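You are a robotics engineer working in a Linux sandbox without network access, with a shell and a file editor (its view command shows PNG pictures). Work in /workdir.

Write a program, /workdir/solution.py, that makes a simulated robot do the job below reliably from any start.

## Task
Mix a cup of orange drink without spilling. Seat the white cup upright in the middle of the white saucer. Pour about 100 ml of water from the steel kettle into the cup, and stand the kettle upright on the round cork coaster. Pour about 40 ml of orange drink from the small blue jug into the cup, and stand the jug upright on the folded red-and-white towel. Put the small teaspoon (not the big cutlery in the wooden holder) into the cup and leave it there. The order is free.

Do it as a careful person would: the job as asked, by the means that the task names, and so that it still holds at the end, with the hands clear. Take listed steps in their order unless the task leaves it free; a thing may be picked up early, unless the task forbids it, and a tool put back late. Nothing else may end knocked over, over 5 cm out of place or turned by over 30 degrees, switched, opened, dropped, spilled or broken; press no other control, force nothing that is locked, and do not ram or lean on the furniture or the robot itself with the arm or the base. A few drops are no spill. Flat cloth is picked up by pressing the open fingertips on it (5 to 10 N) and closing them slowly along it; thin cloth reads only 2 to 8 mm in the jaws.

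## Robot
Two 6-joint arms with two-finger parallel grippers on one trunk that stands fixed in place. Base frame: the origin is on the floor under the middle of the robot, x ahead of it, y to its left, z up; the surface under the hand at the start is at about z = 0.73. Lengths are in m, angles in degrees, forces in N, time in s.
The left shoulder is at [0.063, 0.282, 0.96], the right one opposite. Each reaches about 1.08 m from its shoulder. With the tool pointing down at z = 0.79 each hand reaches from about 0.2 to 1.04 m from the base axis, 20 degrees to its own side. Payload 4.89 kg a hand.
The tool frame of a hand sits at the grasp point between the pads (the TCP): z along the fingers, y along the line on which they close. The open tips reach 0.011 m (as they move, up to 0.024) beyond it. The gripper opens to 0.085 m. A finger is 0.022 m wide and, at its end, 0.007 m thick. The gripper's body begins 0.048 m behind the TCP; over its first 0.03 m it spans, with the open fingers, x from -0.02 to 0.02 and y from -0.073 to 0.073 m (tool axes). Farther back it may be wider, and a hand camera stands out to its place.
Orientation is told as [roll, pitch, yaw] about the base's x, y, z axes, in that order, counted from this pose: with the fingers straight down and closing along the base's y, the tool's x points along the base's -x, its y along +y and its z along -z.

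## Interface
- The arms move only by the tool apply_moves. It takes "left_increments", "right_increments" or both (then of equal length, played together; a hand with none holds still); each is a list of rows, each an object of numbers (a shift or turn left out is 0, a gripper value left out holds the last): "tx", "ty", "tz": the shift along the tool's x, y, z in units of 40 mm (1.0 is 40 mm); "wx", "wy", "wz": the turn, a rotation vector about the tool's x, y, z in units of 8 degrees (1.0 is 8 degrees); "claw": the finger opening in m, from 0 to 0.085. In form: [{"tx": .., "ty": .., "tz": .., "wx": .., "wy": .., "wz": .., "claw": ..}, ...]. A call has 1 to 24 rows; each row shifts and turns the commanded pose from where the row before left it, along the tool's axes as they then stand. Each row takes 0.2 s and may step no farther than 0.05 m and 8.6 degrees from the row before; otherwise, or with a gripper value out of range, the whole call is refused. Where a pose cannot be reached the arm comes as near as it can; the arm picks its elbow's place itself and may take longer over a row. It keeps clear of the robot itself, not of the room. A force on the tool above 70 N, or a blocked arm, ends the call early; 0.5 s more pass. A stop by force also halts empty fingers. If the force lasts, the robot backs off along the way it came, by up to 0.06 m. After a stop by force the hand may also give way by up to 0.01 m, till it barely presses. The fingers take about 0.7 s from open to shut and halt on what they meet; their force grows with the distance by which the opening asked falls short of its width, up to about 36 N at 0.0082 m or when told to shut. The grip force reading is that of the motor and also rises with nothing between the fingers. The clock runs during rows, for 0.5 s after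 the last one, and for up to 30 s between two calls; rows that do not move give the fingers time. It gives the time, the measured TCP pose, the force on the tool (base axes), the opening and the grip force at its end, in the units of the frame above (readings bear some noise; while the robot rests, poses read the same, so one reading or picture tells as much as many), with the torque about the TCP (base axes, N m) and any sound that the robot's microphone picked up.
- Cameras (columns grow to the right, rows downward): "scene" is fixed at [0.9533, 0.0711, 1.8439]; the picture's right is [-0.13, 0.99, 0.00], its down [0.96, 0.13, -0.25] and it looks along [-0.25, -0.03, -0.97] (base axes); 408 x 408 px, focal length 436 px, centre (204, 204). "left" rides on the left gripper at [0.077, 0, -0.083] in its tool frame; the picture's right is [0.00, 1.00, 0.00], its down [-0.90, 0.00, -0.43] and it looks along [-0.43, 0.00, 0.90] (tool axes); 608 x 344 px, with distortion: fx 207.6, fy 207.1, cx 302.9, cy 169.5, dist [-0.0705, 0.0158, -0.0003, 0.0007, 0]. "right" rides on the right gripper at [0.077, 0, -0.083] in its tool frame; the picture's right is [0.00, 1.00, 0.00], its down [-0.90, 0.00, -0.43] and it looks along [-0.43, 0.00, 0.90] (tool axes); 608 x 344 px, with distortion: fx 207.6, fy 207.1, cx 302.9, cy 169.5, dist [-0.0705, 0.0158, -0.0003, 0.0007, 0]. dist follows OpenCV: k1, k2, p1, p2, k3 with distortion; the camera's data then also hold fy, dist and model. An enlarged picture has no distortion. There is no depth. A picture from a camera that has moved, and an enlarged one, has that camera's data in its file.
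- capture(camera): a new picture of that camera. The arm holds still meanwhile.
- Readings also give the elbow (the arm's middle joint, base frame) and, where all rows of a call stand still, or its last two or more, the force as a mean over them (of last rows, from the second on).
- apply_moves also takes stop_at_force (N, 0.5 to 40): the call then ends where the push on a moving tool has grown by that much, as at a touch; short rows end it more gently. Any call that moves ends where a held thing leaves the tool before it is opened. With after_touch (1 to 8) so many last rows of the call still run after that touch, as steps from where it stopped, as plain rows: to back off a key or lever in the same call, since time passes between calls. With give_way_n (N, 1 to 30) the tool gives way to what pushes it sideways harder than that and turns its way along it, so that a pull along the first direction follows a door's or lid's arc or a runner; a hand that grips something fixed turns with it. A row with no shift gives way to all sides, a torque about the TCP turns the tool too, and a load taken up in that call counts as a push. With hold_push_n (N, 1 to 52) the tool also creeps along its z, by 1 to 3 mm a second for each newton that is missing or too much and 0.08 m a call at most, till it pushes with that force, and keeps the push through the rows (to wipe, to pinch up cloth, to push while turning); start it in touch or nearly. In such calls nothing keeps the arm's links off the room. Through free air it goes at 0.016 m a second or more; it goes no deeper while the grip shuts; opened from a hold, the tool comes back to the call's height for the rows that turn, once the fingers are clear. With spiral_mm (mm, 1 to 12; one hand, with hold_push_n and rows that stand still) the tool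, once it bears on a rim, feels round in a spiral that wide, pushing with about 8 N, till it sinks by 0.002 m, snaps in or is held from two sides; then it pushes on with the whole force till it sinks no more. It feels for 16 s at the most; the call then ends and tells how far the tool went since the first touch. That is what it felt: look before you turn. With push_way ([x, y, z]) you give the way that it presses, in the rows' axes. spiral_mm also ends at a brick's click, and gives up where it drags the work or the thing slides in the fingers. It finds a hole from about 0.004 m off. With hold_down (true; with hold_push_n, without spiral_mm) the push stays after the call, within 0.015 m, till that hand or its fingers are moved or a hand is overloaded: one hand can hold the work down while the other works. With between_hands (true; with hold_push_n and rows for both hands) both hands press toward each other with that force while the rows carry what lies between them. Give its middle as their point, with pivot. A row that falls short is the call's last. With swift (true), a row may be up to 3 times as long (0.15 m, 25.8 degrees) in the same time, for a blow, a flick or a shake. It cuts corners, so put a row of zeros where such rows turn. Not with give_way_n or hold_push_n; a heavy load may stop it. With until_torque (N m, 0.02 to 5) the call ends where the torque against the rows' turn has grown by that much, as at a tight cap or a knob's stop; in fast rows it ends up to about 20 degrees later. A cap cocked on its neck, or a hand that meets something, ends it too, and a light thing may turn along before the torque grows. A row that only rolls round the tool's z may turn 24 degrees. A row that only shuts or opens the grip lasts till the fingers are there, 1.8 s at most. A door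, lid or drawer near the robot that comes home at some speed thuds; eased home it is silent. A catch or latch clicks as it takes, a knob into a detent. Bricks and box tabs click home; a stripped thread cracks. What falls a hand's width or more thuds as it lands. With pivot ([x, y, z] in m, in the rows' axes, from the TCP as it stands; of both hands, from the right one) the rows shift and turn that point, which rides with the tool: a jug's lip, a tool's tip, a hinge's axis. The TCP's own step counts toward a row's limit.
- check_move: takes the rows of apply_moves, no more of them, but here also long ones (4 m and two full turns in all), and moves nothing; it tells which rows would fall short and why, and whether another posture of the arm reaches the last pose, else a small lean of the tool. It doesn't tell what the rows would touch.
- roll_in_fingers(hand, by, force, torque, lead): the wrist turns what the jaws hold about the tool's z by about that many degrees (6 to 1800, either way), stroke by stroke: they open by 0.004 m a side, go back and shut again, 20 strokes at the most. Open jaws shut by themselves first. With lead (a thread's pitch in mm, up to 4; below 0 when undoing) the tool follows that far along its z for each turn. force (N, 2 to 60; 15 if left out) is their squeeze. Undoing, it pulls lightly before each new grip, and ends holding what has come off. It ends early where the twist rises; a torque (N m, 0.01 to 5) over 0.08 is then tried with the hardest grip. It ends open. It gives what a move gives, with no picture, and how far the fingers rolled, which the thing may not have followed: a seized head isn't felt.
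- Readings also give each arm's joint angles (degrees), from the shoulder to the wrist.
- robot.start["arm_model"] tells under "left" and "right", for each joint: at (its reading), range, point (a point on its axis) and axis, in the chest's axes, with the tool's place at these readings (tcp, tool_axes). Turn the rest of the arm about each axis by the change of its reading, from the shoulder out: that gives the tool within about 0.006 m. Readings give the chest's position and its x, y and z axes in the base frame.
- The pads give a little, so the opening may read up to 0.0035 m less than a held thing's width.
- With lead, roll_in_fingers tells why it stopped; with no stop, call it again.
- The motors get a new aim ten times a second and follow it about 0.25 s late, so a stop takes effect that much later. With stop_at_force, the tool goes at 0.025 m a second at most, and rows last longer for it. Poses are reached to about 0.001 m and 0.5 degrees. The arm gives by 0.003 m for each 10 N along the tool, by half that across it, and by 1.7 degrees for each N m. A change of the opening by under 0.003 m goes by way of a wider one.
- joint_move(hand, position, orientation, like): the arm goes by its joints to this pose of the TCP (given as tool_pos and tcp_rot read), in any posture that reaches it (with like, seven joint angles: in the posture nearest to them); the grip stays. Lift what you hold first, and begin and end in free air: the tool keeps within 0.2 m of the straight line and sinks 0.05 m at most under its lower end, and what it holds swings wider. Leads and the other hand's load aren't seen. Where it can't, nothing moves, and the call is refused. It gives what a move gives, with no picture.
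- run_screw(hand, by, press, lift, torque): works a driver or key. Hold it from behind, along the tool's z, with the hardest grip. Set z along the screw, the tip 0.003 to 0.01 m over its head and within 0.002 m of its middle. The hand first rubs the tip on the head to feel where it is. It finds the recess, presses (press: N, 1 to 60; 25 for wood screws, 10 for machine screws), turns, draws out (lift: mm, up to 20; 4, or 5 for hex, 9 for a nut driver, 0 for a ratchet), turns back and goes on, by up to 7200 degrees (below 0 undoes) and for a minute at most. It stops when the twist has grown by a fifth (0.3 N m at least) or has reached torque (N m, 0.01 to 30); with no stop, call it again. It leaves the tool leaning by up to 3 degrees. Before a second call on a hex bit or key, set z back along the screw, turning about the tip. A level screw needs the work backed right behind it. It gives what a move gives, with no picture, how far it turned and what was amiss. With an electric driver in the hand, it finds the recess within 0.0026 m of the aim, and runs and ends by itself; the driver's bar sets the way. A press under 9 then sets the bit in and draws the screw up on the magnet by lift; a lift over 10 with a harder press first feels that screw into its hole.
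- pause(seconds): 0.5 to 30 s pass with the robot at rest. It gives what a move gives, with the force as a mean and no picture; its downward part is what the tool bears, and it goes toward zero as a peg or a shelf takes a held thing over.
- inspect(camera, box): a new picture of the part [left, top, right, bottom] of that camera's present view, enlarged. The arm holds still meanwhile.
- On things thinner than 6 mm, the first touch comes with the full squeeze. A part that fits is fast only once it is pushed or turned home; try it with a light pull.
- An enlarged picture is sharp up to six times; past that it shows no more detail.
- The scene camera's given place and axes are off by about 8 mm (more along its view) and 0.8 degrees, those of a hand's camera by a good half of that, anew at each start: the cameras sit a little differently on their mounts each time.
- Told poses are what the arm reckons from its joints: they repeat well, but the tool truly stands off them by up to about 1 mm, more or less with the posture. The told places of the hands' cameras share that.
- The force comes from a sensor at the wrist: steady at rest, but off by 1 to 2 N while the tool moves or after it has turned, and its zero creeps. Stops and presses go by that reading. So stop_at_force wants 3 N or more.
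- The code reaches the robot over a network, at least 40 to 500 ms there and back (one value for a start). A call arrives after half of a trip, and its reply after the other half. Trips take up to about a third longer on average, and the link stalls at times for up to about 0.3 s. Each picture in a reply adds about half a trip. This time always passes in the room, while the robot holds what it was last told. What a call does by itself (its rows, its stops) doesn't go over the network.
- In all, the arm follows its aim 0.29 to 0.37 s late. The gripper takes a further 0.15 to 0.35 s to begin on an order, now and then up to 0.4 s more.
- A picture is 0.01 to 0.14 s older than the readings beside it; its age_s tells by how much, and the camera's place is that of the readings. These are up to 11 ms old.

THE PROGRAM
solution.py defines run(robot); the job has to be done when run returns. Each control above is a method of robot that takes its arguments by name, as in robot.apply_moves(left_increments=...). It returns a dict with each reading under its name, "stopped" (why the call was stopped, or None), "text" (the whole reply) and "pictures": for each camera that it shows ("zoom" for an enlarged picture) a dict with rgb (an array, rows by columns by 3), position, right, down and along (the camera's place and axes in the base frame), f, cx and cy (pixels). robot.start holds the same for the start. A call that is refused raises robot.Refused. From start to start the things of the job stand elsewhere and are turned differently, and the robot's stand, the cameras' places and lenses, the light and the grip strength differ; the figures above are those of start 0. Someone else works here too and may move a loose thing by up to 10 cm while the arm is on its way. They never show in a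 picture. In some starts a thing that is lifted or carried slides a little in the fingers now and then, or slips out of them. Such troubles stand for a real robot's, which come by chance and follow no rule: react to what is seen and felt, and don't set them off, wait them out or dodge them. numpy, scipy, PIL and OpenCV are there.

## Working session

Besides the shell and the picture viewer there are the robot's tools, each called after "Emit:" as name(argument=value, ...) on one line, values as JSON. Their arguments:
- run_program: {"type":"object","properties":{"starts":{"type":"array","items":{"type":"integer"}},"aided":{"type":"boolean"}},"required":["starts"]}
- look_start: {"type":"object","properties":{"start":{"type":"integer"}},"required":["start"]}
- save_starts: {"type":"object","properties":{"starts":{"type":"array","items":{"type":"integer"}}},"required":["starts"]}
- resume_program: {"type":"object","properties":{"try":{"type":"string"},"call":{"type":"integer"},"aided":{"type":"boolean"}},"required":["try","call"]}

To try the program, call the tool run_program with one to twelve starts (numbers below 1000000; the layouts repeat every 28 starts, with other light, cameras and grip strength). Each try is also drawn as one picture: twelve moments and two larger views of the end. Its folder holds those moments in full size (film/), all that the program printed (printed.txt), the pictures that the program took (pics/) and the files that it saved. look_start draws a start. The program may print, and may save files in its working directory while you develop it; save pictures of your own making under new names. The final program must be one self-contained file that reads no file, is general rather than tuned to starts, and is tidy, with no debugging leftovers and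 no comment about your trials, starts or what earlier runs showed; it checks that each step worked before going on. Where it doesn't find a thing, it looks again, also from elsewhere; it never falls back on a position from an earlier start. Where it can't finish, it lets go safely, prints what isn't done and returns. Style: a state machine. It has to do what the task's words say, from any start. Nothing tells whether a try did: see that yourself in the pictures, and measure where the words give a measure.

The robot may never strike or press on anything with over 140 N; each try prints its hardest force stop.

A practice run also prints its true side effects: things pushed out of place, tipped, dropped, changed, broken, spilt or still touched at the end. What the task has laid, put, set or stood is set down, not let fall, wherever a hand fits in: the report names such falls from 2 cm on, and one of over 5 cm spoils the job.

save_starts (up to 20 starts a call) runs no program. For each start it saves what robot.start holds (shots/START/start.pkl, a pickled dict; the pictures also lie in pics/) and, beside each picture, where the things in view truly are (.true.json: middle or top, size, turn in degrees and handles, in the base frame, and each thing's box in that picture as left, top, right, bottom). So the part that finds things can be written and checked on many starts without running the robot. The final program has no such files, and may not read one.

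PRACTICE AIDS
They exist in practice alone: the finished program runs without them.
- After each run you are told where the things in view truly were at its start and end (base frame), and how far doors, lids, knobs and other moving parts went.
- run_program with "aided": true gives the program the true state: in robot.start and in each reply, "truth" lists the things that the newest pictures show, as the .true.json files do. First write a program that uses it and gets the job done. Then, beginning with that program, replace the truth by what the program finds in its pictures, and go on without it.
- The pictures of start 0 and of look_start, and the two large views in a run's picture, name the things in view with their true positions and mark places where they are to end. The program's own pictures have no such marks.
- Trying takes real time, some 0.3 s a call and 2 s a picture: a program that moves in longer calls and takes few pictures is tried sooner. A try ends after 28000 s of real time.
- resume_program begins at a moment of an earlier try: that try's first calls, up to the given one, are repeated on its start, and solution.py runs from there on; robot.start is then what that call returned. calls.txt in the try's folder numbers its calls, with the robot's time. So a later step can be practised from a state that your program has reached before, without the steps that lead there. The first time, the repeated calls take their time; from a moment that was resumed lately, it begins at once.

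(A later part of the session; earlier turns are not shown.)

```bash
cd /workdir; cat > my/tab2.py <<'E'
import json,pickle,numpy as np
def truth(s):
    T={}
    for c in ['left','right','scene']:
        for t in json.load(open(f'shots/{s}/pics/000_{c}.true.json'))['things']: T[t['name']]=t
    return T
for s in (1,29,25):
    T=truth(s)
    for n in T:
        if s==1 or n in ('wooden cutlery holder','matt spoon','matt fork','car leaflet'): print(s,{k:v for k,v in T[n].items() if k!='box'})
for s in range(28):
    d=pickle.load(open(f'shots/{s}/start.pkl','rb'))
    p=d['pictures']
    print(s,d['left_tool_pos'],d['right_tool_pos'],d['left_tcp_rot'],d['right_tcp_rot'],np.round(p['scene']['position'],2),p['scene']['f'],p['left']['f'],p['right']['f'],p['left']['rgb'].shape, d['chest position'])
E
python3 my/tab2.py
```

```text
1 {'name': 'cup', 'centre': [0.552, 0.265, 0.762], 'size': [0.122, 0.092, 0.064], 'yaw': -90.0, 'tilt': 0, 'foot_top_z': [0.73, 0.794]}
1 {'name': 'saucer', 'centre': [0.726, 0.245, 0.741], 'size': [0.146, 0.146, 0.022], 'yaw': -144.0, 'tilt': 0, 'foot_top_z': [0.73, 0.752]}
1 {'name': 'electric kettle', 'centre': [0.891, -0.002, 0.831], 'size': [0.247, 0.174, 0.203], 'yaw': 14.0, 'tilt': 0, 'foot_top_z': [0.73, 0.933], 'handles': [[0.997, 0.024, 0.845]]}
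1 {'name': 'coaster', 'centre': [0.664, -0.213, 0.733], 'size': [0.1, 0.1, 0.006], 'yaw': -160.0, 'tilt': 0, 'foot_top_z': [0.73, 0.736]}
1 {'name': 'milk jug', 'centre': [0.576, 0.005, 0.78], 'size': [0.115, 0.075, 0.1], 'yaw': 140.0, 'tilt': 0, 'foot_top_z': [0.73, 0.83], 'handles': [[0.535, 0.039, 0.794]]}
1 {'name': 'folded tea towel', 'centre': [0.466, -0.207, 0.738], 'size': [0.158, 0.164, 0.017], 'yaw': -91.0, 'tilt': 0, 'foot_top_z': [0.729, 0.747]}
1 {'name': 'teaspoon', 'centre': [0.466, 0.114, 0.737], 'size': [0.14, 0.029, 0.014], 'yaw': -90.0, 'tilt': 0, 'foot_top_z': [0.73, 0.744], 'handles': [[0.466, 0.133, 0.737]]}
1 {'name': 'kettle lid', 'centre': [0.857, -0.011, 0.924], 'handles': [[0.858, -0.011, 0.935]], 'moves': 'turns', 'axis': [-0.25, 0.97, 0.0], 'pivot': [0.909, 0.002, 0.925], 'now': -0.0, 'shut_open': [0.0, 82.0]}
1 {'name': 'kettle switch', 'centre': [0.946, 0.012, 0.929], 'handles': [[0.956, 0.014, 0.933]], 'moves': 'turns', 'axis': [-0.25, 0.97, 0.0], 'pivot': [0.93, 0.007, 0.927], 'now': -0.0, 'shut_open': [0.0, 14.0]}
29 {'name': 'car leaflet', 'centre': [0.809, -0.502, 0.729], 'corners': [[0.967, -0.592, 0.73], [0.946, -0.383, 0.729], [0.651, -0.412, 0.729], [0.672, -0.621, 0.729]], 'top_z': 0.73, 'own_corners': [[0.946, -0.383, 0.729], [0.651, -0.412, 0.729], [0.672, -0.621, 0.729], [0.967, -0.592, 0.73]], 'lies_open': 1.0}
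29 {'name': 'wooden cutlery holder', 'centre': [0.971, 0.26, 0.776], 'size': [0.084, 0.084, 0.092], 'yaw': -91.0, 'tilt': 0, 'foot_top_z': [0.73, 0.822]}
29 {'name': 'matt spoon', 'centre': [0.98, 0.248, 0.805], 'size': [0.175, 0.039, 0.018], 'yaw': -35.0, 'tilt': 48, 'foot_top_z': [0.733, 0.877], 'handles': [[0.967, 0.257, 0.787]]}
25 {'name': 'matt spoon', 'centre': [0.973, 0.155, 0.802], 'size': [0.175, 0.039, 0.018], 'yaw': -41.0, 'tilt': 46, 'foot_top_z': [0.731, 0.872], 'handles': [[0.96, 0.166, 0.785]]}
25 {'name': 'wooden cutlery holder', 'centre': [0.961, 0.16, 0.776], 'size': [0.084, 0.084, 0.092], 'yaw': -91.0, 'tilt': 0, 'foot_top_z': [0.73, 0.822]}
25 {'name': 'matt fork', 'centre': [0.978, 0.146, 0.806], 'size': [0.182, 0.025, 0.02], 'yaw': -51.0, 'tilt': 42, 'foot_top_z': [0.737, 0.875], 'handles': [[0.967, 0.159, 0.786]]}
0 [0.5673, 0.2975, 1.0864] [0.5349, -0.1681, 1.1248] [-0.1, -0.2, 0.1] [0.0, 0.0, 0.0] [0.95 0.07 1.84] 435.6 207.6 207.6 (344, 608, 3) [-0.0001, -0.0001, 0.96]
1 [0.5729, 0.3632, 1.1298] [0.5884, -0.117, 1.0804] [0.0, 0.0, 0.0] [0.0, 0.0, 0.0] [0.58 0.2  1.85] 329.4 207.6 207.6 (344, 608, 3) [0.0, -0.0, 0.9601]
2 [0.5816, 0.3195, 1.0604] [0.6047, -0.1259, 1.0583] [0.0, 0.0, 0.0] [0.0, 0.0, 0.0] [ 0.89 -0.27  1.83] 368.2 207.6 207.6 (344, 608, 3) [-0.0, -0.0, 0.9599]
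3 [0.5877, 0.4416, 1.1149] [0.5513, -0.1008, 1.0572] [0.0, 0.0, 0.0] [0.1, 0.0, 0.0] [0.87 0.23 1.88] 324.1 207.6 207.6 (344, 608, 3) [0.0, 0.0, 0.96]
4 [0.5973, 0.3229, 1.0928] [0.5501, -0.1062, 1.1341] [0.0, 0.0, 0.0] [0.0, 0.0, 0.0] [ 0.87 -0.2   1.87] 317.7 207.6 207.6 (344, 608, 3) [0.0001, 0.0, 0.9599]
5 [0.5645, 0.2874, 1.0978] [0.5328, -0.1736, 1.0505] [0.0, 0.0, 0.0] [0.0, -0.1, 0.0] [0.8  0.09 1.82] 330.9 207.6 207.6 (344, 608, 3) [0.0001, 0.0001, 0.96]
6 [0.5682, 0.2945, 1.1124] [0.6987, -0.2628, 1.0279] [0.0, 0.0, 0.0] [0.0, -0.1, 0.1] [0.26 0.16 1.78] 368.9 207.6 207.6 (344, 608, 3) [-0.0001, -0.0, 0.96]
7 [0.4837, 0.2834, 1.1223] [0.5539, -0.0839, 1.1035] [0.0, 0.0, 0.0] [0.1, -0.1, 0.0] [0.9  0.01 1.88] 285.0 207.6 207.6 (344, 608, 3) [-0.0, -0.0001, 0.96]
8 [0.5531, 0.2797, 1.0276] [0.6106, -0.1864, 1.0751] [0.0, 0.0, 0.0] [0.0, 0.0, 0.0] [0.47 0.07 1.84] 390.0 207.6 207.6 (344, 608, 3) [0.0001, -0.0001, 0.9601]
9 [0.5239, 0.1998, 1.036] [0.5926, -0.2327, 1.0883] [0.0, 0.0, -0.1] [0.0, 0.0, 0.0] [0.91 0.16 1.76] 363.0 207.6 207.6 (344, 608, 3) [-0.0001, 0.0, 0.9599]
10 [0.6303, 0.3758, 1.1054] [0.5241, -0.198, 1.0859] [0.0, 0.0, 0.0] [0.1, 0.0, 0.0] [ 0.75 -0.03  1.92] 394.8 207.6 207.6 (344, 608, 3) [0.0, 0.0001, 0.9601]
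11 [0.6644, 0.2422, 1.0517] [0.6145, -0.2956, 1.114] [0.0, 0.0, 0.0] [0.0, 0.0, 0.0] [0.59 0.24 1.76] 327.0 207.6 207.6 (344, 608, 3) [0.0001, 0.0, 0.96]
12 [0.6521, 0.3156, 1.0913] [0.629, -0.3074, 1.1263] [0.0, 0.0, 0.0] [0.0, 0.0, 0.0] [ 0.38 -0.18  1.82] 268.6 207.6 207.6 (344, 608, 3) [0.0002, 0.0, 0.9598]
13 [0.5295, 0.1845, 1.0361] [0.5155, -0.3424, 1.1159] [0.0, 0.0, 0.0] [-0.1, 0.1, -0.1] [ 0.59 -0.16  1.83] 397.9 207.6 207.6 (344, 608, 3) [0.0002, 0.0001, 0.9601]
14 [0.6651, 0.4277, 1.0552] [0.6731, -0.2636, 1.0689] [0.0, 0.0, 0.0] [0.0, 0.0, 0.0] [ 0.92 -0.08  1.84] 419.0 207.6 207.6 (344, 608, 3) [0.0, 0.0001, 0.9601]
15 [0.6451, 0.3562, 1.1118] [0.5341, -0.1695, 1.0386] [0.0, 0.0, -0.1] [0.0, 0.0, 0.0] [ 0.72 -0.11  1.89] 252.9 207.6 207.6 (344, 608, 3) [0.0001, 0.0001, 0.96]
16 [0.5319, 0.1769, 1.0914] [0.5293, -0.1824, 1.0737] [0.0, 0.0, 0.0] [0.0, 0.1, 0.1] [ 0.73 -0.45  1.8 ] 405.7 207.6 207.6 (344, 608, 3) [-0.0, 0.0, 0.9601]
17 [0.5111, 0.3384, 1.0297] [0.5491, -0.1125, 1.0367] [0.0, 0.1, 0.0] [0.0, 0.0, 0.0] [1.   0.14 1.8 ] 360.3 207.6 207.6 (344, 608, 3) [0.0001, -0.0, 0.9599]
18 [0.5641, 0.3743, 1.0303] [0.5553, -0.0763, 1.0903] [0.1, 0.1, 0.0] [0.1, 0.0, -0.1] [0.95 0.11 1.83] 452.5 207.6 207.6 (344, 608, 3) [0.0001, 0.0, 0.96]
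19 [0.559, 0.3233, 1.1041] [0.6749, -0.2539, 1.0548] [0.1, 0.0, 0.1] [0.0, 0.0, 0.0] [0.65 0.11 1.93] 252.5 207.6 207.6 (344, 608, 3) [0.0001, 0.0, 0.96]
20 [0.5686, 0.2957, 1.0394] [0.6391, -0.1672, 1.0704] [0.0, 0.0, 0.0] [0.0, 0.0, 0.0] [ 0.29 -0.13  1.75] 378.1 207.6 207.6 (344, 608, 3) [-0.0, -0.0001, 0.9599]
21 [0.5063, 0.2401, 1.0679] [0.5385, -0.1563, 1.0402] [0.1, 0.1, 0.0] [0.1, -0.1, 0.0] [ 0.59 -0.15  1.88] 314.1 207.6 207.6 (344, 608, 3) [-0.0001, -0.0002, 0.9601]
22 [0.5823, 0.2776, 1.1008] [0.6951, -0.291, 1.0457] [0.0, 0.0, 0.0] [-0.1, 0.0, 0.0] [0.54 0.16 1.79] 293.5 207.6 207.6 (344, 608, 3) [0.0, 0.0002, 0.96]
23 [0.5429, 0.1408, 1.0957] [0.545, -0.2684, 1.1301] [0.0, 0.0, 0.0] [0.0, 0.0, 0.0] [0.55 0.   1.84] 339.4 207.6 207.6 (344, 608, 3) [-0.0001, -0.0001, 0.96]
24 [0.5293, 0.1843, 1.0991] [0.5032, -0.2464, 1.1145] [0.0, 0.0, 0.0] [0.0, 0.0, 0.0] [ 0.92 -0.02  1.89] 496.0 207.6 207.6 (344, 608, 3) [0.0001, 0.0, 0.9599]
25 [0.6625, 0.3221, 1.0428] [0.5381, -0.1564, 1.073] [0.0, 0.0, 0.0] [0.1, -0.1, -0.1] [ 0.98 -0.2   1.88] 424.7 207.6 207.6 (344, 608, 3) [0.0001, -0.0001, 0.9599]
26 [0.6043, 0.3506, 1.0737] [0.541, -0.1461, 1.0684] [0.0, -0.1, 0.0] [0.0, 0.0, 0.0] [0.93 0.06 1.84] 444.6 207.6 207.6 (344, 608, 3) [0.0001, 0.0001, 0.9599]
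27 [0.6481, 0.4257, 1.0745] [0.6264, -0.1423, 1.0606] [0.0, 0.0, 0.0] [0.0, 0.0, -0.1] [0.67 0.09 1.89] 382.6 207.6 207.6 (344, 608, 3) [-0.0001, -0.0, 0.96]
```

```bash
mkdir -p /workdir/my && cd /workdir && cat > my/x_base.py <<'E'
import math, pickle, time
import numpy as np, cv2
from scipy.spatial.transform import Rotation as Rot
DOWN = np.diag([-1.0, 1.0, -1.0])
def rot(axis, deg):
    a = np.asarray(axis, float); return Rot.from_rotvec(a/np.linalg.norm(a)*math.radians(deg)).as_matrix()
def rpy(r,p,y): return Rot.from_euler('xyz',[r,p,y],degrees=True).as_matrix()@DOWN
def to_rpy(R): return Rot.from_matrix(R@DOWN.T).as_euler('xyz',degrees=True)
class B:
    def __init__(s, robot):
        s.r=robot; s.last=robot.start; s.n=0
    def pose(s,h): return np.array(s.last[h+'_tool_pos']), rpy(*s.last[h+'_tcp_rot'])
    def rows(s,h,path,claw=None):
        p,R=s.pose(h); out=[]
        for q,Q in path:
            t=R.T@(q-p)/0.04; w=Rot.from_matrix(R.T@Q).as_rotvec(degrees=True)/8
            d=dict(tx=t[0],ty=t[1],tz=t[2],wx=w[0],wy=w[1],wz=w[2]); d={k:float(v) for k,v in d.items()}
            if claw is not None: d['claw']=claw
            out.append(d); p,R=q,Q
        return out
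    def play(s,h,rows,**kw):
        for i in range(0,len(rows),24):
            s.last=s.r.apply_moves(**{h+'_increments':rows[i:i+24]},**kw)
            if s.last['stopped']: print('STOP',s.last['stopped']); break
        return s.last
    def go(s,h,p,R=None,step=0.04,ang=7,claw=None,**kw):
        p0,R0=s.pose(h); p=np.array(p,float); R=R0 if R is None else R
        w=Rot.from_matrix(R@R0.T).as_rotvec()
        n=max(1,math.ceil(np.linalg.norm(p-p0)/step),math.ceil(math.degrees(np.linalg.norm(w))/ang))
        path=[(p0+(p-p0)*k/n,Rot.from_rotvec(w*k/n).as_matrix()@R0) for k in range(1,n+1)]
        s.play(h,s.rows(h,path,claw),**kw)
        q,Q=s.pose(h); e=np.linalg.norm(q-p); a=math.degrees(Rot.from_matrix(Q@R.T).magnitude())
        if e>0.003 or a>1: print('off',h,round(e,4),round(a,1),s.last[h+'_joint angles'])
        return s.last
    def grip(s,h,w):
        s.last=s.r.apply_moves(**{h+'_increments':[{'claw':w}]}); return s.last
    def show(s,h,tag=''):
        l=s.last; print(tag,'t',l['time_s'],l[h+'_tool_pos'],l[h+'_tcp_rot'],'F',l[h+'_ft_force'],'M',l[h+'_moment'],'w',l[h+'_grip_width'],l[h+'_finger_force'],'q',l[h+'_joint angles'])
    def snap(s,cam,name,box=None):
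        r=s.r.capture(camera=cam) if box is None else s.r.inspect(camera=cam,box=[int(b) for b in box])
        pic=r['pictures'][cam if box is None else 'zoom']
        pickle.dump(dict(pic=pic,last={k:v for k,v in s.last.items() if k not in('pictures','text')},truth=r.get('truth')),open(name+'.pkl','wb'))
        return pic
    def look(s,h,eye,target,yaw=None,**kw):
        """Put the hand camera at eye, looking at target; the fingers lie on the side of `yaw`."""
        eye=np.array(eye,float); a=np.array(target,float)-eye; a/=np.linalg.norm(a)
        up=rot([0,0,1],yaw)@np.array([1.,0,0]) if yaw is not None else np.array([0,0,1.])
        d=up-a*(up@a); d/=np.linalg.norm(d); r=np.cross(d,a)
        C=np.column_stack([r,d,a]); CT=np.array([[0,1,0],[-0.9018,0,-0.4322],[-0.4322,0,0.9018]]).T
        R=C@CT.T; U,_,V=np.linalg.svd(R); R=U@V
        return s.go(h,eye-R@np.array([0.077,0,-0.083]),R,**kw)
E
cat > my/e1.py <<'E'
def run(robot):
    b=B(robot)
    print({k:v for k,v in robot.start.items() if k not in('pictures','text','arm_model','truth')}.keys())
    t=time.time()
    r=b.go('left',[0.45,0.45,1.1]); print(r.keys(), r['pictures'].keys(), time.time()-t); print(r['text'])
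    # kettle side view
    b.look('right',[0.66,-0.13,0.86],[0.98,-0.12,0.83]); b.show('right')
    p=b.snap('right','k_side'); p=b.snap('right','k_side_z',[190,70,420,260]); print({k:(v.shape if k=='rgb' else v) for k,v in p.items()})
    b.look('right',[0.75,-0.13,1.15],[0.95,-0.12,0.85],0); b.show('right')
    b.snap('right','k_top'); b.snap('right','k_top_z',[190,70,420,260])
    b.look('right',[0.50,-0.11,1.05],[0.51,-0.11,0.8],0); b.show('right')
    b.snap('right','j_top_z',[240,120,366,220])
    b.look('right',[0.36,-0.24,0.86],[0.51,-0.11,0.78]); b.show('right')
    b.snap('right','j_side_z',[220,100,386,240])
    b.go('right',[0.45,-0.3,1.1],DOWN)
    b.look('left',[0.70,0.40,1.0],[0.70,0.40,0.76],0); b.show('left')
    b.snap('left','c_top_z',[230,110,376,230])
    b.look('left',[0.66,0.58,0.86],[0.70,0.40,0.76]); b.show('left')
    b.snap('left','c_side_z',[220,100,386,240])
    b.go('left',[0.6,0.4,1.1],DOWN)
    b.look('left',[0.62,0.21,0.88],[0.80,0.21,0.74]); b.show('left')
    b.snap('left','s_side_z',[200,100,406,240])
    b.look('left',[0.49,0.08,0.98],[0.49,0.08,0.73],0); b.show('left')
    b.snap('left','t_top_z',[230,110,376,230])
    p=b.snap('scene','scene_z',[60,250,196,386]); print({k:(v.shape if k=='rgb' else v) for k,v in p.items()})
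E
cat my/x_base.py my/e1.py > solution.py
```

```text
(no output)
```

Emit:
run_program(starts=[17], aided=true)

```text
start 17: the program ran to its end; ended at 35 s after 22 calls; force stops 0; side effects: none; picture: runs/003_start17/film.png
truly, at the start (base frame, m): cup middle [0.699, 0.403, 0.762], turned 163.0 degrees; saucer top [0.802, 0.21, 0.735], turned 2.0 degrees; electric kettle middle [0.979, -0.096, 0.831], turned 97.0 degrees; coaster middle [0.741, -0.069, 0.733], turned 95.0 degrees; milk jug middle [0.51, -0.112, 0.78], turned -58.0 degrees; folded tea towel middle [0.728, -0.287, 0.738], turned 176.0 degrees; teaspoon middle [0.488, 0.08, 0.737], turned -80.0 degrees; saucer middle [0.802, 0.21, 0.741], turned 2.0 degrees; silver sachet middle [0.837, 0.348, 0.733]; kettle switch middle [0.972, -0.04, 0.929], turned to -0.0 degrees (shut 0.0, open 14.0); kettle lid middle [0.983, -0.131, 0.924], turned to -0.0 degrees (shut 0.0, open 82.0)
truly, at the end (base frame, m): cup middle [0.699, 0.403, 0.762], turned 163.0 degrees; saucer top [0.802, 0.21, 0.735], turned 2.0 degrees; electric kettle middle [0.979, -0.096, 0.831], turned 97.0 degrees; coaster middle [0.741, -0.069, 0.733], turned 95.0 degrees; milk jug middle [0.51, -0.112, 0.78], turned -58.0 degrees; folded tea towel middle [0.728, -0.287, 0.738], turned 176.0 degrees; teaspoon middle [0.488, 0.08, 0.737], turned -80.0 degrees; saucer middle [0.802, 0.21, 0.741], turned 2.0 degrees; silver sachet middle [0.837, 0.348, 0.733]
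truly, parts that move: kettle switch turns from 0 (shut) to 14 (open) degrees: -0 at the start, -0 to -0 on the way, -0 at the end; kettle lid turns from 0 (shut) to 82 (open) degrees: -0 at the start, -0 to -0 on the way, -0 at the end
5465088
time_s: 1.7
left_tool_pos: [0.4493, 0.45, 1.1]
left_tcp_rot: [-0.1, -0.1, 0.0]
left_ft_force: [0.7, -0.6, -0.4]
left_moment: [0.1, 0.11, 0.0]
left_grip_width: 0.0853
left_finger_force: 0.0
left_joint angles: [-24.6, -17.1, 0.0, 110.6, 93.6, 89.8, -24.6]
left_elbow: [-0.051, 0.3619, 1.3661]
right_tool_pos: [0.5491, -0.1125, 1.0367]
right_tcp_rot: [0.1, 0.0, 0.0]
right_ft_force: [-0.3, -0.3, -0.3]
right_moment: [0.05, -0.05, 0.01]
right_grip_width: 0.0853
right_finger_force: 0.0
right_joint angles: [18.7, 11.1, 0.0, 93.4, 104.6, 89.9, 18.8]
right_elbow: [0.1359, -0.3869, 1.3771]
left joints allow a turn about the tool's z of: [150.0, -200.0]
chest position: [0.0001, -0.0, 0.9599]
chest axes: [[1.0, 0.0001, 0.0], [-0.0001, 1.0, 0.0], [0.0, 0.0, 1.0]]
 t 4.5 [0.7708, -0.1269, 0.8835] [0.0, -59.0, 1.9] F [-0.1, 1.0, -1.2] M [0.05, -0.14, -0.27] w 0.0853 0.0 q [16.2, 45.7, 0.0, 102.5, 206.4, 102.2, 7.5]
{'position': array([ 0.6598, -0.1302,  0.8611]), 'right': array([-3.440e-02,  9.994e-01,  5.000e-04]), 'down': array([0.0954, 0.0029, 0.9955]), 'along': array([ 0.9948,  0.0344, -0.0955]), 'f': 363.7, 'cx': 300.3, 'cy': 181.0, 'age_s': 0.117, 'rgb': (346, 608, 3)}
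 t 7.7 [0.8379, -0.1274, 1.0794] [2.0, -8.1, -0.5] F [-0.6, 0.5, -0.5] M [-0.05, -0.1, -0.04] w 0.0853 0.1 q [11.2, 44.1, 0.0, 40.1, 92.6, 89.7, 11.6]
 t 11.6 [0.5375, -0.1104, 0.9421] [-0.2, 23.2, 0.0] F [-0.2, -0.3, 0.3] M [0.0, -0.04, 0.05] w 0.0853 0.1 q [16.6, 25.0, 0.0, 86.3, 88.9, 83.8, 15.3]
 t 15.1 [0.4452, -0.1668, 0.8506] [0.2, -42.4, 41.0] F [0.8, 2.5, -0.1] M [-0.12, 0.0, -0.18] w 0.0853 0.0 q [2.5, 19.5, 0.0, 153.9, 208.8, 65.1, -30.4]
 t 21.1 [0.7333, 0.4001, 0.8918] [0.1, 25.7, 0.0] F [0.2, 0.1, 1.4] M [-0.02, -0.07, -0.02] w 0.0853 0.1 q [-8.5, 44.9, 0.0, 61.2, 80.6, 93.7, -7.6]
 t 25.2 [0.6852, 0.473, 0.8385] [0.4, -36.1, -77.7] F [1.9, 0.9, -0.8] M [-0.21, 0.25, -0.17] w 0.0853 0.1 q [-30.3, 31.7, 0.0, 101.1, 120.5, 55.8, -111.7]
 t 31.9 [0.7246, 0.2085, 0.8394] [-0.1, -26.4, -0.1] F [0.4, -0.6, -0.8] M [0.07, 0.01, 0.09] w 0.0853 0.2 q [7.7, 34.1, 0.0, 105.9, 166.2, 93.3, 6.8]
 t 34.7 [0.5242, 0.0812, 0.8719] [0.3, 25.3, 0.2] F [0.2, 0.7, 1.1] M [-0.09, -0.04, 0.02] w 0.0853 0.1 q [19.2, 30.6, 0.0, 89.2, 95.6, 82.1, 17.7]
{'position': array([0.9999, 0.1365, 1.8033]), 'right': array([-0.2513,  0.9679,  0.    ]), 'down': array([ 0.9098,  0.2362, -0.3412]), 'along': array([-0.3302, -0.0857, -0.94  ]), 'f': 1081.0, 'cx': 432.0, 'cy': -138.0, 'age_s': 0.114, 'rgb': (408, 408, 3)}
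```

```bash
cd /workdir; ls runs/003_start17 runs/003_start17/pics; head -5 runs/003_start17/printed.txt | cut -c1-600; cat runs/003_start17/calls.txt | cut -c1-150 | head; cat > my/mont.py <<'E'
import sys,pickle,cv2,numpy as np
def mont(files,out,cols=2,scale=1.0,gamma=1.0):
    ims=[]
    for f in files:
        im=pickle.load(open(f,'rb'))['pic']['rgb'][...,::-1] if f.endswith('pkl') else cv2.imread(f)
        if gamma!=1: im=(255*(im/255.)**gamma).astype(np.uint8)
        ims.append(cv2.resize(im,None,fx=scale,fy=scale,interpolation=cv2.INTER_AREA if scale<1 else cv2.INTER_CUBIC))
    H=max(i.shape[0] for i in ims); W=max(i.shape[1] for i in ims)
    rows=-(-len(ims)//cols); S=np.zeros((rows*H,cols*W,3),np.uint8)
    for k,i in enumerate(ims): S[k//cols*H:k//cols*H+i.shape[0],k%cols*W:k%cols*W+i.shape[1]]=i
    cv2.imwrite(out,S)
if __name__=='__main__':
    mont(sys.argv[5:],sys.argv[1],int(sys.argv[2]),float(sys.argv[3]),float(sys.argv[4]))
E
cd runs/003_start17; python3 ../../my/mont.py ../../my/m.png 2 1 0.6 k_side_z.pkl k_top_z.pkl j_top_z.pkl j_side_z.pkl c_top_z.pkl c_side_z.pkl s_side_z.pkl t_top_z.pkl
```

```text
runs/003_start17:
c_side_z.pkl
c_top_z.pkl
calls.txt
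film
film.png
j_side_z.pkl
j_top_z.pkl
k_side.pkl
k_side_z.pkl
k_top.pkl
k_top_z.pkl
pics
printed.txt
s_side_z.pkl
scene_z.pkl
solution.py
t_top_z.pkl

runs/003_start17/pics:
000_left.json
000_left.png
000_right.json
000_right.png
000_scene.json
000_scene.png
003_right.json
003_right.png
004_zoom.json
004_zoom.png
007_right.json
007_right.png
008_zoom.json
008_zoom.png
011_zoom.json
011_zoom.png
013_zoom.json
013_zoom.png
017_zoom.json
017_zoom.png
020_zoom.json
020_zoom.png
024_zoom.json
024_zoom.png
026_zoom.json
026_zoom.png
027_zoom.json
027_zoom.png
dict_keys(['stopped', 'time_s', 'left_tool_pos', 'left_tcp_rot', 'left_ft_force', 'left_moment', 'left_grip_width', 'left_finger_force', 'left_joint angles', 'left_elbow', 'right_tool_pos', 'right_tcp_rot', 'right_ft_force', 'right_moment', 'right_grip_width', 'right_finger_force', 'right_joint angles', 'right_elbow', 'chest position', 'chest axes'])
dict_keys(['stopped', 'text', 'time_s', 'left_tool_pos', 'left_tcp_rot', 'left_ft_force', 'left_moment', 'left_grip_width', 'left_finger_force', 'left_joint angles', 'left_elbow', 'right_tool_pos', 'right_tcp_rot', 'right_ft_force', 'right_moment', 'right_grip_width', 'right_finger_force', 'right_joint angles', 'right_elbow', "left joints allow a turn about the tool's z of", 'chest position', 'chest axes', 'truth', 'pictures']) dict_keys([]) 1.5252821445465088
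time_s: 1.7
left_tool_pos: [0.4493, 0.45, 1.1]
left_tcp_rot: [-0.1, -0.1, 0.0]
1 1.7 s apply_moves
2 4.5 s apply_moves
3 4.7 s capture
4 5.1 s inspect
5 7.7 s apply_moves
6 7.9 s capture
7 8.4 s inspect
8 11.6 s apply_moves
9 11.9 s inspect
10 15.1 s apply_moves
```

View /workdir/my/m.png

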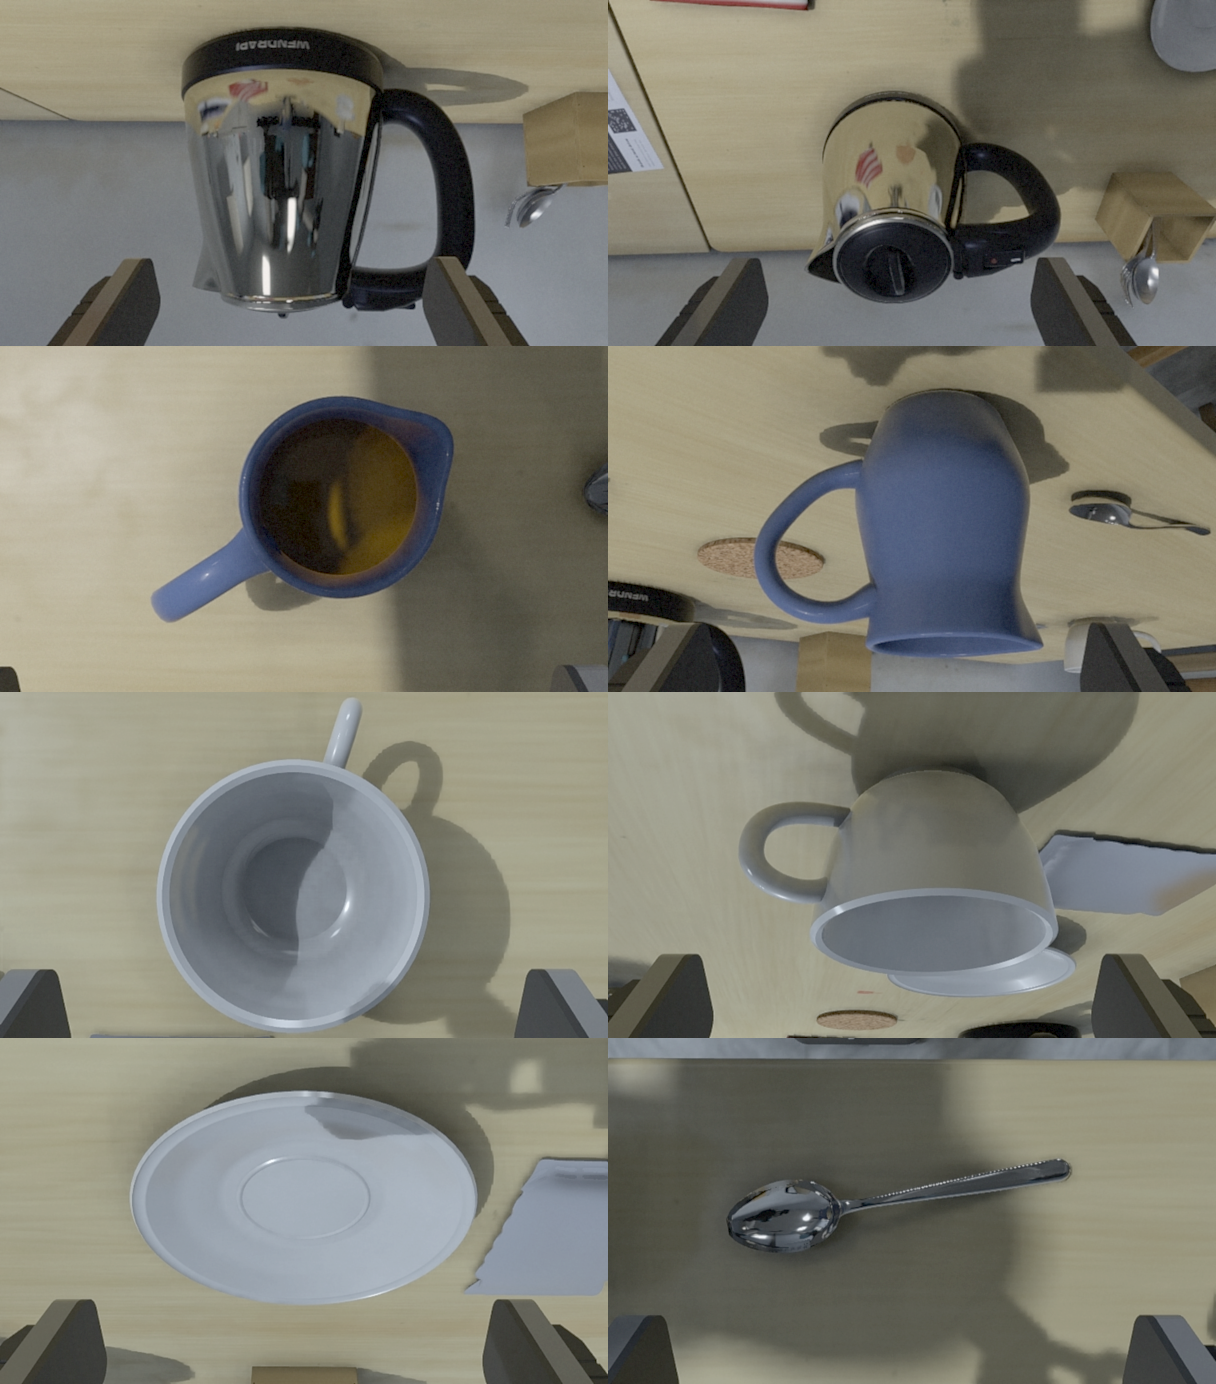

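```bash
cd /workdir; cat > my/rect.py <<'E'
import pickle,cv2,numpy as np
def proj(pic,P):
    d=P-pic['position']; z=d@pic['along']; x=d@pic['right']/z; y=d@pic['down']/z
    if 'dist' in pic:
        k1,k2,p1,p2,k3=pic['dist']; r2=x*x+y*y; g=1+k1*r2+k2*r2*r2+k3*r2**3
        x,y=x*g+2*p1*x*y+p2*(r2+2*x*x), y*g+p1*(r2+2*y*y)+2*p2*x*y
    return np.stack([pic['cx']+pic['f']*x,pic['cy']+pic.get('fy',pic['f'])*y],-1)
def rect(pic,o,eu,ev,ur,vr,res,grid=0.01,gamma=0.6):
    u=np.arange(ur[0],ur[1],res); v=np.arange(vr[1],vr[0],-res)
    P=np.array(o)+u[None,:,None]*np.array(eu)+v[:,None,None]*np.array(ev)
    uv=proj(pic,P).astype(np.float32)-0.5
    im=cv2.remap(pic['rgb'][...,::-1].copy(),uv[...,0],uv[...,1],cv2.INTER_CUBIC)
    im=(255*(im/255.)**gamma).astype(np.uint8); ov=im.copy()
    if grid:
      for k in range(int(np.ceil(ur[0]/grid)),int(ur[1]/grid)+1):
        x=int(round((k*grid-ur[0])/res)); cv2.line(ov,(x,0),(x,im.shape[0]),(0,255,255) if k%5==0 else (0,200,0),1)
      for k in range(int(np.ceil(vr[0]/grid)),int(vr[1]/grid)+1):
        y=int(round((vr[1]-k*grid)/res)); cv2.line(ov,(0,y),(im.shape[1],y),(0,255,255) if k%5==0 else (0,200,0),1)
      im=cv2.addWeighted(im,0.7,ov,0.3,0)
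      for k in range(int(np.ceil(ur[0]/grid)),int(ur[1]/grid)+1):
        if k%5==0: cv2.putText(im,str(round(k*grid*1000)),(int((k*grid-ur[0])/res),12),0,0.45,(0,0,255),1)
      for k in range(int(np.ceil(vr[0]/grid)),int(vr[1]/grid)+1):
        if k%5==0: cv2.putText(im,str(round(k*grid*1000)),(0,int((vr[1]-k*grid)/res)),0,0.45,(0,0,255),1)
    return im
def L(f): return pickle.load(open(f,'rb'))['pic']
def e(deg): return np.array([np.cos(np.radians(deg)),np.sin(np.radians(deg)),0])
def hcat(ims):
    H=max(i.shape[0] for i in ims); return np.hstack([np.pad(i,((0,H-i.shape[0]),(0,0),(0,0))) for i in ims])
def vcat(ims):
    W=max(i.shape[1] for i in ims); return np.vstack([np.pad(i,((0,0),(0,W-i.shape[1]),(0,0))) for i in ims])
E
cat > my/t.py <<'E'
import sys; sys.path.insert(0,'my')
from rect import *
D='runs/003_start17/'
k=rect(L(D+'k_side_z.pkl'),[0.9835,-0.1322,0.73],e(97),[0,0,1],(-0.11,0.19),(-0.02,0.23),0.0004)
k2=rect(L(D+'k_top_z.pkl'),[0.9835,-0.1322,0.925],e(97),e(187),(-0.11,0.19),(-0.07,0.07),0.0004)
j=rect(L(D+'j_side_z.pkl'),np.array([0.51,-0.112,0.73])-0.016*e(-58),e(-58),[0,0,1],(-0.06,0.09),(-0.01,0.115),0.00025)
c=rect(L(D+'c_side_z.pkl'),np.array([0.699,0.403,0.73])-0.015*e(163),e(163),[0,0,1],(-0.06,0.09),(-0.02,0.09),0.00025)
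cv2.imwrite('my/m.png',hcat([vcat([k,k2]),vcat([j,c])]))
E
python3 my/t.py
```

```text
(no output)
```

View /workdir/my/m.png

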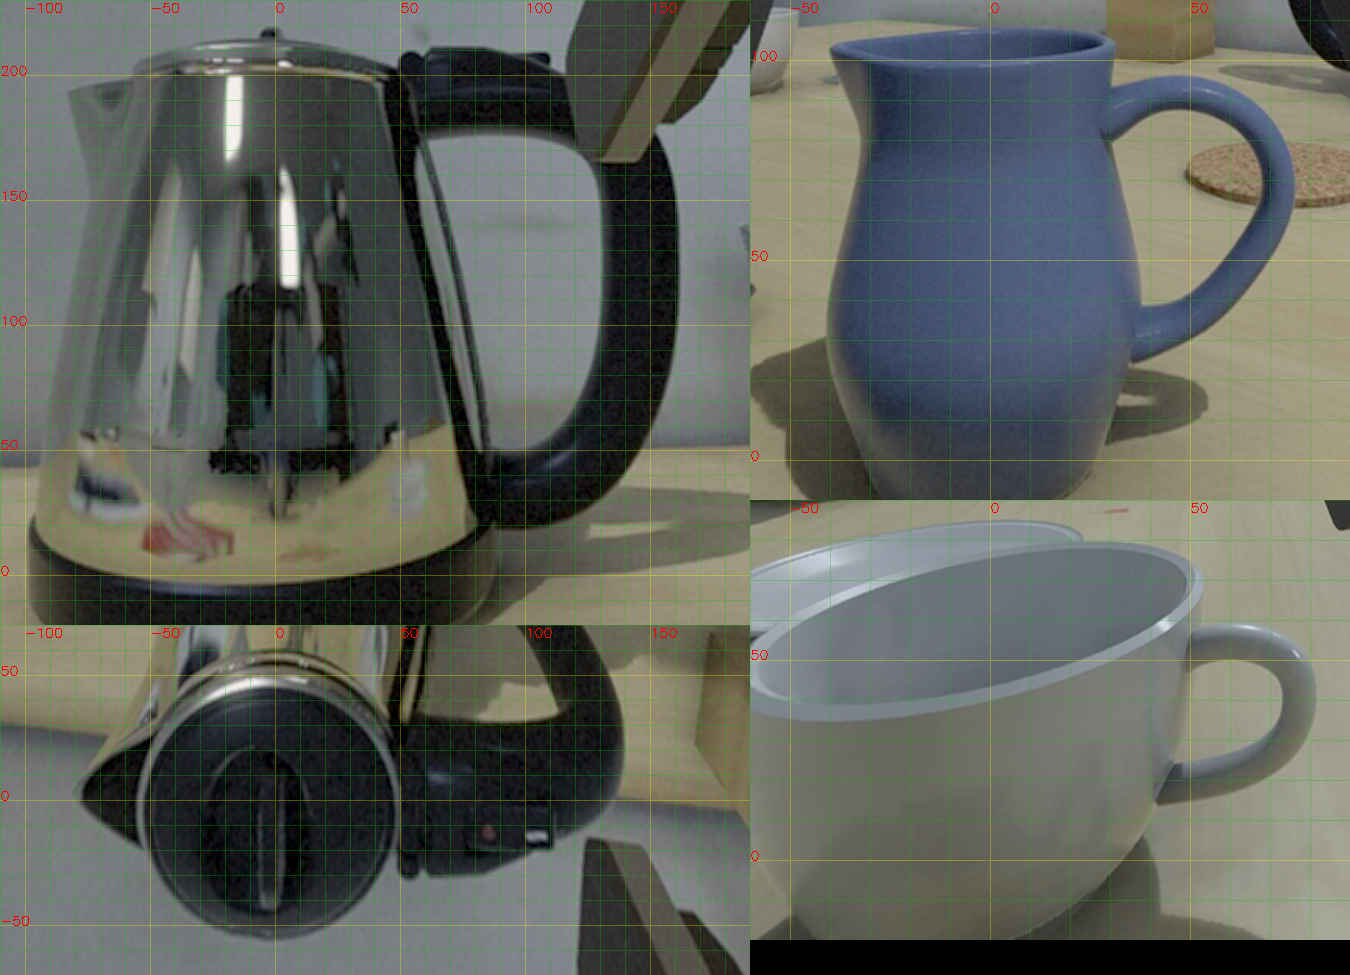

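```bash
cd /workdir; cat >> my/x_base.py <<'E'
def e(deg): return np.array([math.cos(math.radians(deg)),math.sin(math.radians(deg)),0])
Z=np.array([0,0,1.])
def frame(z,x):
    z=np.array(z,float); z/=np.linalg.norm(z); x=np.array(x,float); x=x-z*(x@z); x/=np.linalg.norm(x)
    return np.column_stack([x,np.cross(z,x),z])
def T(r,name):
    tr=r['truth']; tr=tr['things'] if isinstance(tr,dict) else tr
    c=[t for t in tr if t['name']==name]
    return c[-1] if c else None
def brief(r,name):
    t=T(r,name); return None if t is None else {k:v for k,v in t.items() if k not in('box','size','name','handles')}
E
cat > my/e2.py <<'E'
def run(robot):
    b=B(robot); h='right'
    k=T(robot.start,'electric kettle'); u=e(k['yaw']); ax=np.array(k['centre'])-0.0365*u; ax[2]=0.73
    for i in range(6):
        b.last=robot.pause(seconds=0.5 if i<3 else 3); print(b.last['time_s'],b.last['right_ft_force'],b.last['right_moment'],b.last['left_ft_force'],b.last['left_moment'])
    def test(name,r,z,R,back=0.08):
        p=ax+u*r+Z*z
        b.go(h,p-R[:,2]*back+Z*0.1,R,claw=0.07)
        b.go(h,p-R[:,2]*back,R); b.go(h,p,R,step=0.015); b.show(h,name+' at')
        b.grip(h,0); b.last=robot.pause(seconds=1); b.show(h,'grip')
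        b.go(h,p+Z*0.05,R,step=0.005); b.show(h,'lift'); print(brief(b.last,'electric kettle'))
        b.last=robot.pause(seconds=3); b.show(h,'wait'); print(brief(b.last,'electric kettle'))
        b.go(h,p,R,step=0.005); b.show(h,'down'); b.grip(h,0.07)
        b.go(h,p-R[:,2]*back,R); b.go(h,p-R[:,2]*back+Z*0.1,R); print(brief(b.last,'electric kettle'))
    def upd():
        k=T(b.last,'electric kettle'); u[:]=e(k['yaw']); ax[:]=np.array(k['centre'])-0.0365*u; ax[2]=0.73
    a=math.radians(50)
    test('corner',0.125,0.168,frame(-u*math.cos(a)-Z*math.sin(a),u)); upd()
    a=math.radians(60)
    test('top',0.085,0.182,frame(-u*math.cos(a)-Z*math.sin(a),u)); upd()
    a=math.radians(15)
    test('bar',0.143,0.13,frame(-u*math.cos(a)-Z*math.sin(a),u)); upd()
E
cat my/x_base.py my/e2.py > solution.py
```

```text
(no output)
```

Emit:
run_program(starts=[24], aided=true)

```text
start 24: the program ran to its end; ended at 87 s after 39 calls; force stops 0; side effects: none; picture: runs/004_start24/film.png
truly, at the start (base frame, m): cup middle [0.643, 0.168, 0.762], turned 164.0 degrees; saucer top [0.861, 0.162, 0.735], turned 144.0 degrees; electric kettle middle [0.979, -0.128, 0.831], turned -173.0 degrees; coaster middle [0.806, -0.314, 0.733], turned -39.0 degrees; milk jug middle [0.674, 0.001, 0.78], turned 25.0 degrees; folded tea towel middle [0.6, -0.32, 0.738], turned -64.0 degrees; teaspoon middle [0.448, 0.298, 0.737], turned -176.0 degrees
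truly, at the end (base frame, m): cup middle [0.643, 0.168, 0.762], turned 164.0 degrees; saucer top [0.861, 0.162, 0.735], turned 144.0 degrees; electric kettle middle [0.97, -0.13, 0.831], turned -174.0 degrees; coaster middle [0.806, -0.314, 0.733], turned -39.0 degrees; milk jug middle [0.674, 0.001, 0.78], turned 25.0 degrees; folded tea towel middle [0.6, -0.32, 0.738], turned -64.0 degrees; teaspoon middle [0.448, 0.298, 0.737], turned -176.0 degrees; kettle switch middle [0.913, -0.136, 0.929], turned to 0.0 degrees (shut 0.0, open 14.0); kettle lid middle [1.005, -0.127, 0.924], turned to -0.0 degrees (shut 0.0, open 82.0); saucer middle [0.861, 0.162, 0.741], turned 144.0 degrees; matt spoon middle [1.047, 0.143, 0.805], turned -35.0 degrees; matt fork middle [1.055, 0.141, 0.806], turned -51.0 degrees; matt spoon middle [1.05, 0.15, 0.802], turned -41.0 degrees; wooden cutlery holder middle [1.038, 0.155, 0.776], turned -91.0 degrees
truly, parts that move: kettle switch turns from 0 (shut) to 14 (open) degrees: -0 at the start, -0 to -0 on the way, 0 at the end; kettle lid turns from 0 (shut) to 82 (open) degrees: -0 at the start, -0 to -0 on the way, -0 at the end

{'centre': [0.957, -0.132, 0.861], 'yaw': -173.0, 'tilt': 16, 'foot_top_z': [0.729, 0.993]}
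off right 0.0033 0.3 [10.7, 47.7, 0.0, 77.3, 165.0, 92.7, 3.0]
down t 33.5 [0.8902, -0.1386, 0.9012] [-0.1, -40.2, 6.8] F [-2.8, -0.5, -4.5] M [0.15, -0.08, 0.02] w 0.0388 33.2 q [10.7, 47.7, 0.0, 77.3, 165.0, 92.7, 3.0]
{'centre': [0.976, -0.129, 0.831], 'yaw': -174.0, 'tilt': 0, 'foot_top_z': [0.73, 0.933]}
top at t 43.0 [0.9274, -0.1334, 0.9123] [0.3, -29.9, 6.0] F [1.3, 0.0, -1.4] M [0.07, 0.1, 0.03] w 0.07 0.0 q [10.3, 52.1, 0.0, 60.3, 142.2, 91.9, 3.8]
grip t 47.0 [0.9274, -0.1338, 0.9123] [0.3, -29.9, 5.8] F [0.2, -0.4, -0.7] M [-0.22, 0.05, -0.29] w 0.0444 32.7 q [10.4, 52.0, 0.0, 60.3, 142.3, 92.0, 4.0]
lift t 50.7 [0.928, -0.1337, 0.9618] [0.3, -29.9, 5.8] F [1.4, 0.1, -14.5] M [0.06, 0.31, 0.01] w 0.0444 32.2 q [10.4, 49.4, 0.0, 57.5, 136.8, 92.0, 4.0]
{'centre': [0.942, -0.132, 0.874], 'yaw': -174.0, 'tilt': 25, 'foot_top_z': [0.73, 1.018]}
wait t 54.4 [0.9281, -0.1337, 0.9618] [0.3, -30.0, 5.8] F [1.6, 0.2, -14.2] M [0.03, 0.28, -0.02] w 0.0444 32.7 q [10.4, 49.4, 0.0, 57.6, 137.0, 92.0, 4.0]
{'centre': [0.942, -0.132, 0.874], 'yaw': -174.0, 'tilt': 25, 'foot_top_z': [0.73, 1.018]}
down t 57.8 [0.9273, -0.1344, 0.9147] [-0.2, -30.2, 6.1] F [-0.6, -0.3, -6.7] M [0.12, 0.12, 0.03] w 0.0435 32.4 q [10.4, 51.8, 0.0, 60.5, 142.5, 92.3, 3.7]
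{'centre': [0.97, -0.13, 0.831], 'yaw': -174.0, 'tilt': 0, 'foot_top_z': [0.73, 0.933]}
bar at t 69.4 [0.8636, -0.1416, 0.8596] [-0.9, -74.9, 6.9] F [1.7, -0.5, -2.2] M [0.2, -0.17, 0.11] w 0.07 0.1 q [11.6, 62.2, 0.0, 85.7, 222.7, 95.4, 1.2]
grip t 72.7 [0.8634, -0.1417, 0.8596] [-0.8, -74.9, 6.8] F [2.5, 1.3, -1.8] M [0.03, -0.1, -0.15] w 0.0337 32.9 q [11.6, 62.2, 0.0, 85.7, 222.8, 95.4, 1.2]
lift t 75.7 [0.8649, -0.142, 0.9092] [1.2, -74.8, 4.9] F [2.7, 0.5, -10.0] M [0.17, -0.12, -0.03] w 0.0337 33.0 q [11.5, 56.6, 0.0, 87.4, 218.8, 95.2, 1.7]
{'centre': [0.96, -0.132, 0.857], 'yaw': -174.0, 'tilt': 14, 'foot_top_z': [0.729, 0.986]}
wait t 79.4 [0.8647, -0.142, 0.9091] [1.2, -74.9, 4.9] F [2.5, 0.5, -9.3] M [0.17, -0.18, -0.03] w 0.0337 32.8 q [11.5, 56.7, 0.0, 87.4, 219.0, 95.2, 1.7]
{'centre': [0.96, -0.132, 0.857], 'yaw': -174.0, 'tilt': 13, 'foot_top_z': [0.729, 0.985]}
down t 82.2 [0.8634, -0.1413, 0.8607] [-0.6, -75.1, 6.7] F [-0.8, -1.3, -4.5] M [0.22, -0.11, 0.21] w 0.0337 32.7 q [11.6, 62.2, 0.0, 85.7, 222.9, 95.4, 1.3]
{'centre': [0.97, -0.13, 0.831], 'yaw': -174.0, 'tilt': 0, 'foot_top_z': [0.73, 0.933]}
```

```bash
cd /workdir; head -14 runs/004_start24/printed.txt | cut -c1-200
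```

```text
1.2 [0.2, 0.4, -0.4] [-0.05, 0.04, 0.0] [0.3, -0.1, 0.0] [0.02, 0.05, 0.0]
2.4 [0.0, 0.5, -0.5] [-0.08, 0.01, 0.0] [0.1, -0.1, 0.2] [0.02, 0.02, -0.01]
3.6 [0.0, 0.3, -0.5] [-0.05, 0.02, 0.0] [0.3, 0.1, 0.1] [-0.03, 0.04, -0.02]
7.2 [0.1, -0.1, -0.1] [0.02, 0.02, 0.0] [0.2, -0.2, 0.1] [0.04, 0.03, 0.0]
11.0 [0.2, -0.2, -0.1] [0.02, 0.05, 0.0] [0.2, -0.4, 0.1] [0.07, 0.04, -0.01]
14.7 [-0.2, -0.1, -0.3] [0.01, 0.0, 0.0] [0.3, -0.6, 0.0] [0.08, 0.05, 0.0]
corner at t 20.9 [0.8912, -0.1387, 0.8987] [-0.2, -40.1, 7.3] F [0.9, 0.9, -1.2] M [-0.01, 0.02, -0.05] w 0.0704 0.0 q [10.5, 48.0, 0.0, 77.1, 165.1, 92.3, 2.5]
grip t 24.1 [0.8912, -0.1388, 0.8985] [-0.2, -40.2, 7.3] F [-0.4, 0.8, -1.1] M [-0.34, -0.08, -0.39] w 0.0388 32.9 q [10.5, 48.0, 0.0, 77.1, 165.2, 92.3, 2.5]
lift t 26.9 [0.8918, -0.1389, 0.9471] [-0.2, -39.8, 7.3] F [2.2, 0.1, -11.1] M [0.11, 0.18, 0.02] w 0.0388 32.2 q [10.5, 44.3, 0.0, 75.5, 159.6, 92.3, 2.5]
{'centre': [0.957, -0.132, 0.861], 'yaw': -173.0, 'tilt': 16, 'foot_top_z': [0.729, 0.993]}
wait t 30.7 [0.8919, -0.1389, 0.9472] [-0.2, -39.9, 7.3] F [2.1, 0.1, -10.7] M [0.11, 0.09, 0.02] w 0.0388 32.7 q [10.5, 44.3, 0.0, 75.5, 159.7, 92.3, 2.5]
{'centre': [0.957, -0.132, 0.861], 'yaw': -173.0, 'tilt': 16, 'foot_top_z': [0.729, 0.993]}
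off right 0.0033 0.3 [10.7, 47.7, 0.0, 77.3, 165.0, 92.7, 3.0]
down t 33.5 [0.8902, -0.1386, 0.9012] [-0.1, -40.2, 6.8] F [-2.8, -0.5, -4.5] M [0.15, -0.08, 0.02] w 0.0388 33.2 q [10.7, 47.7, 0.0, 77.3, 165.0, 92.7, 3.0]
```

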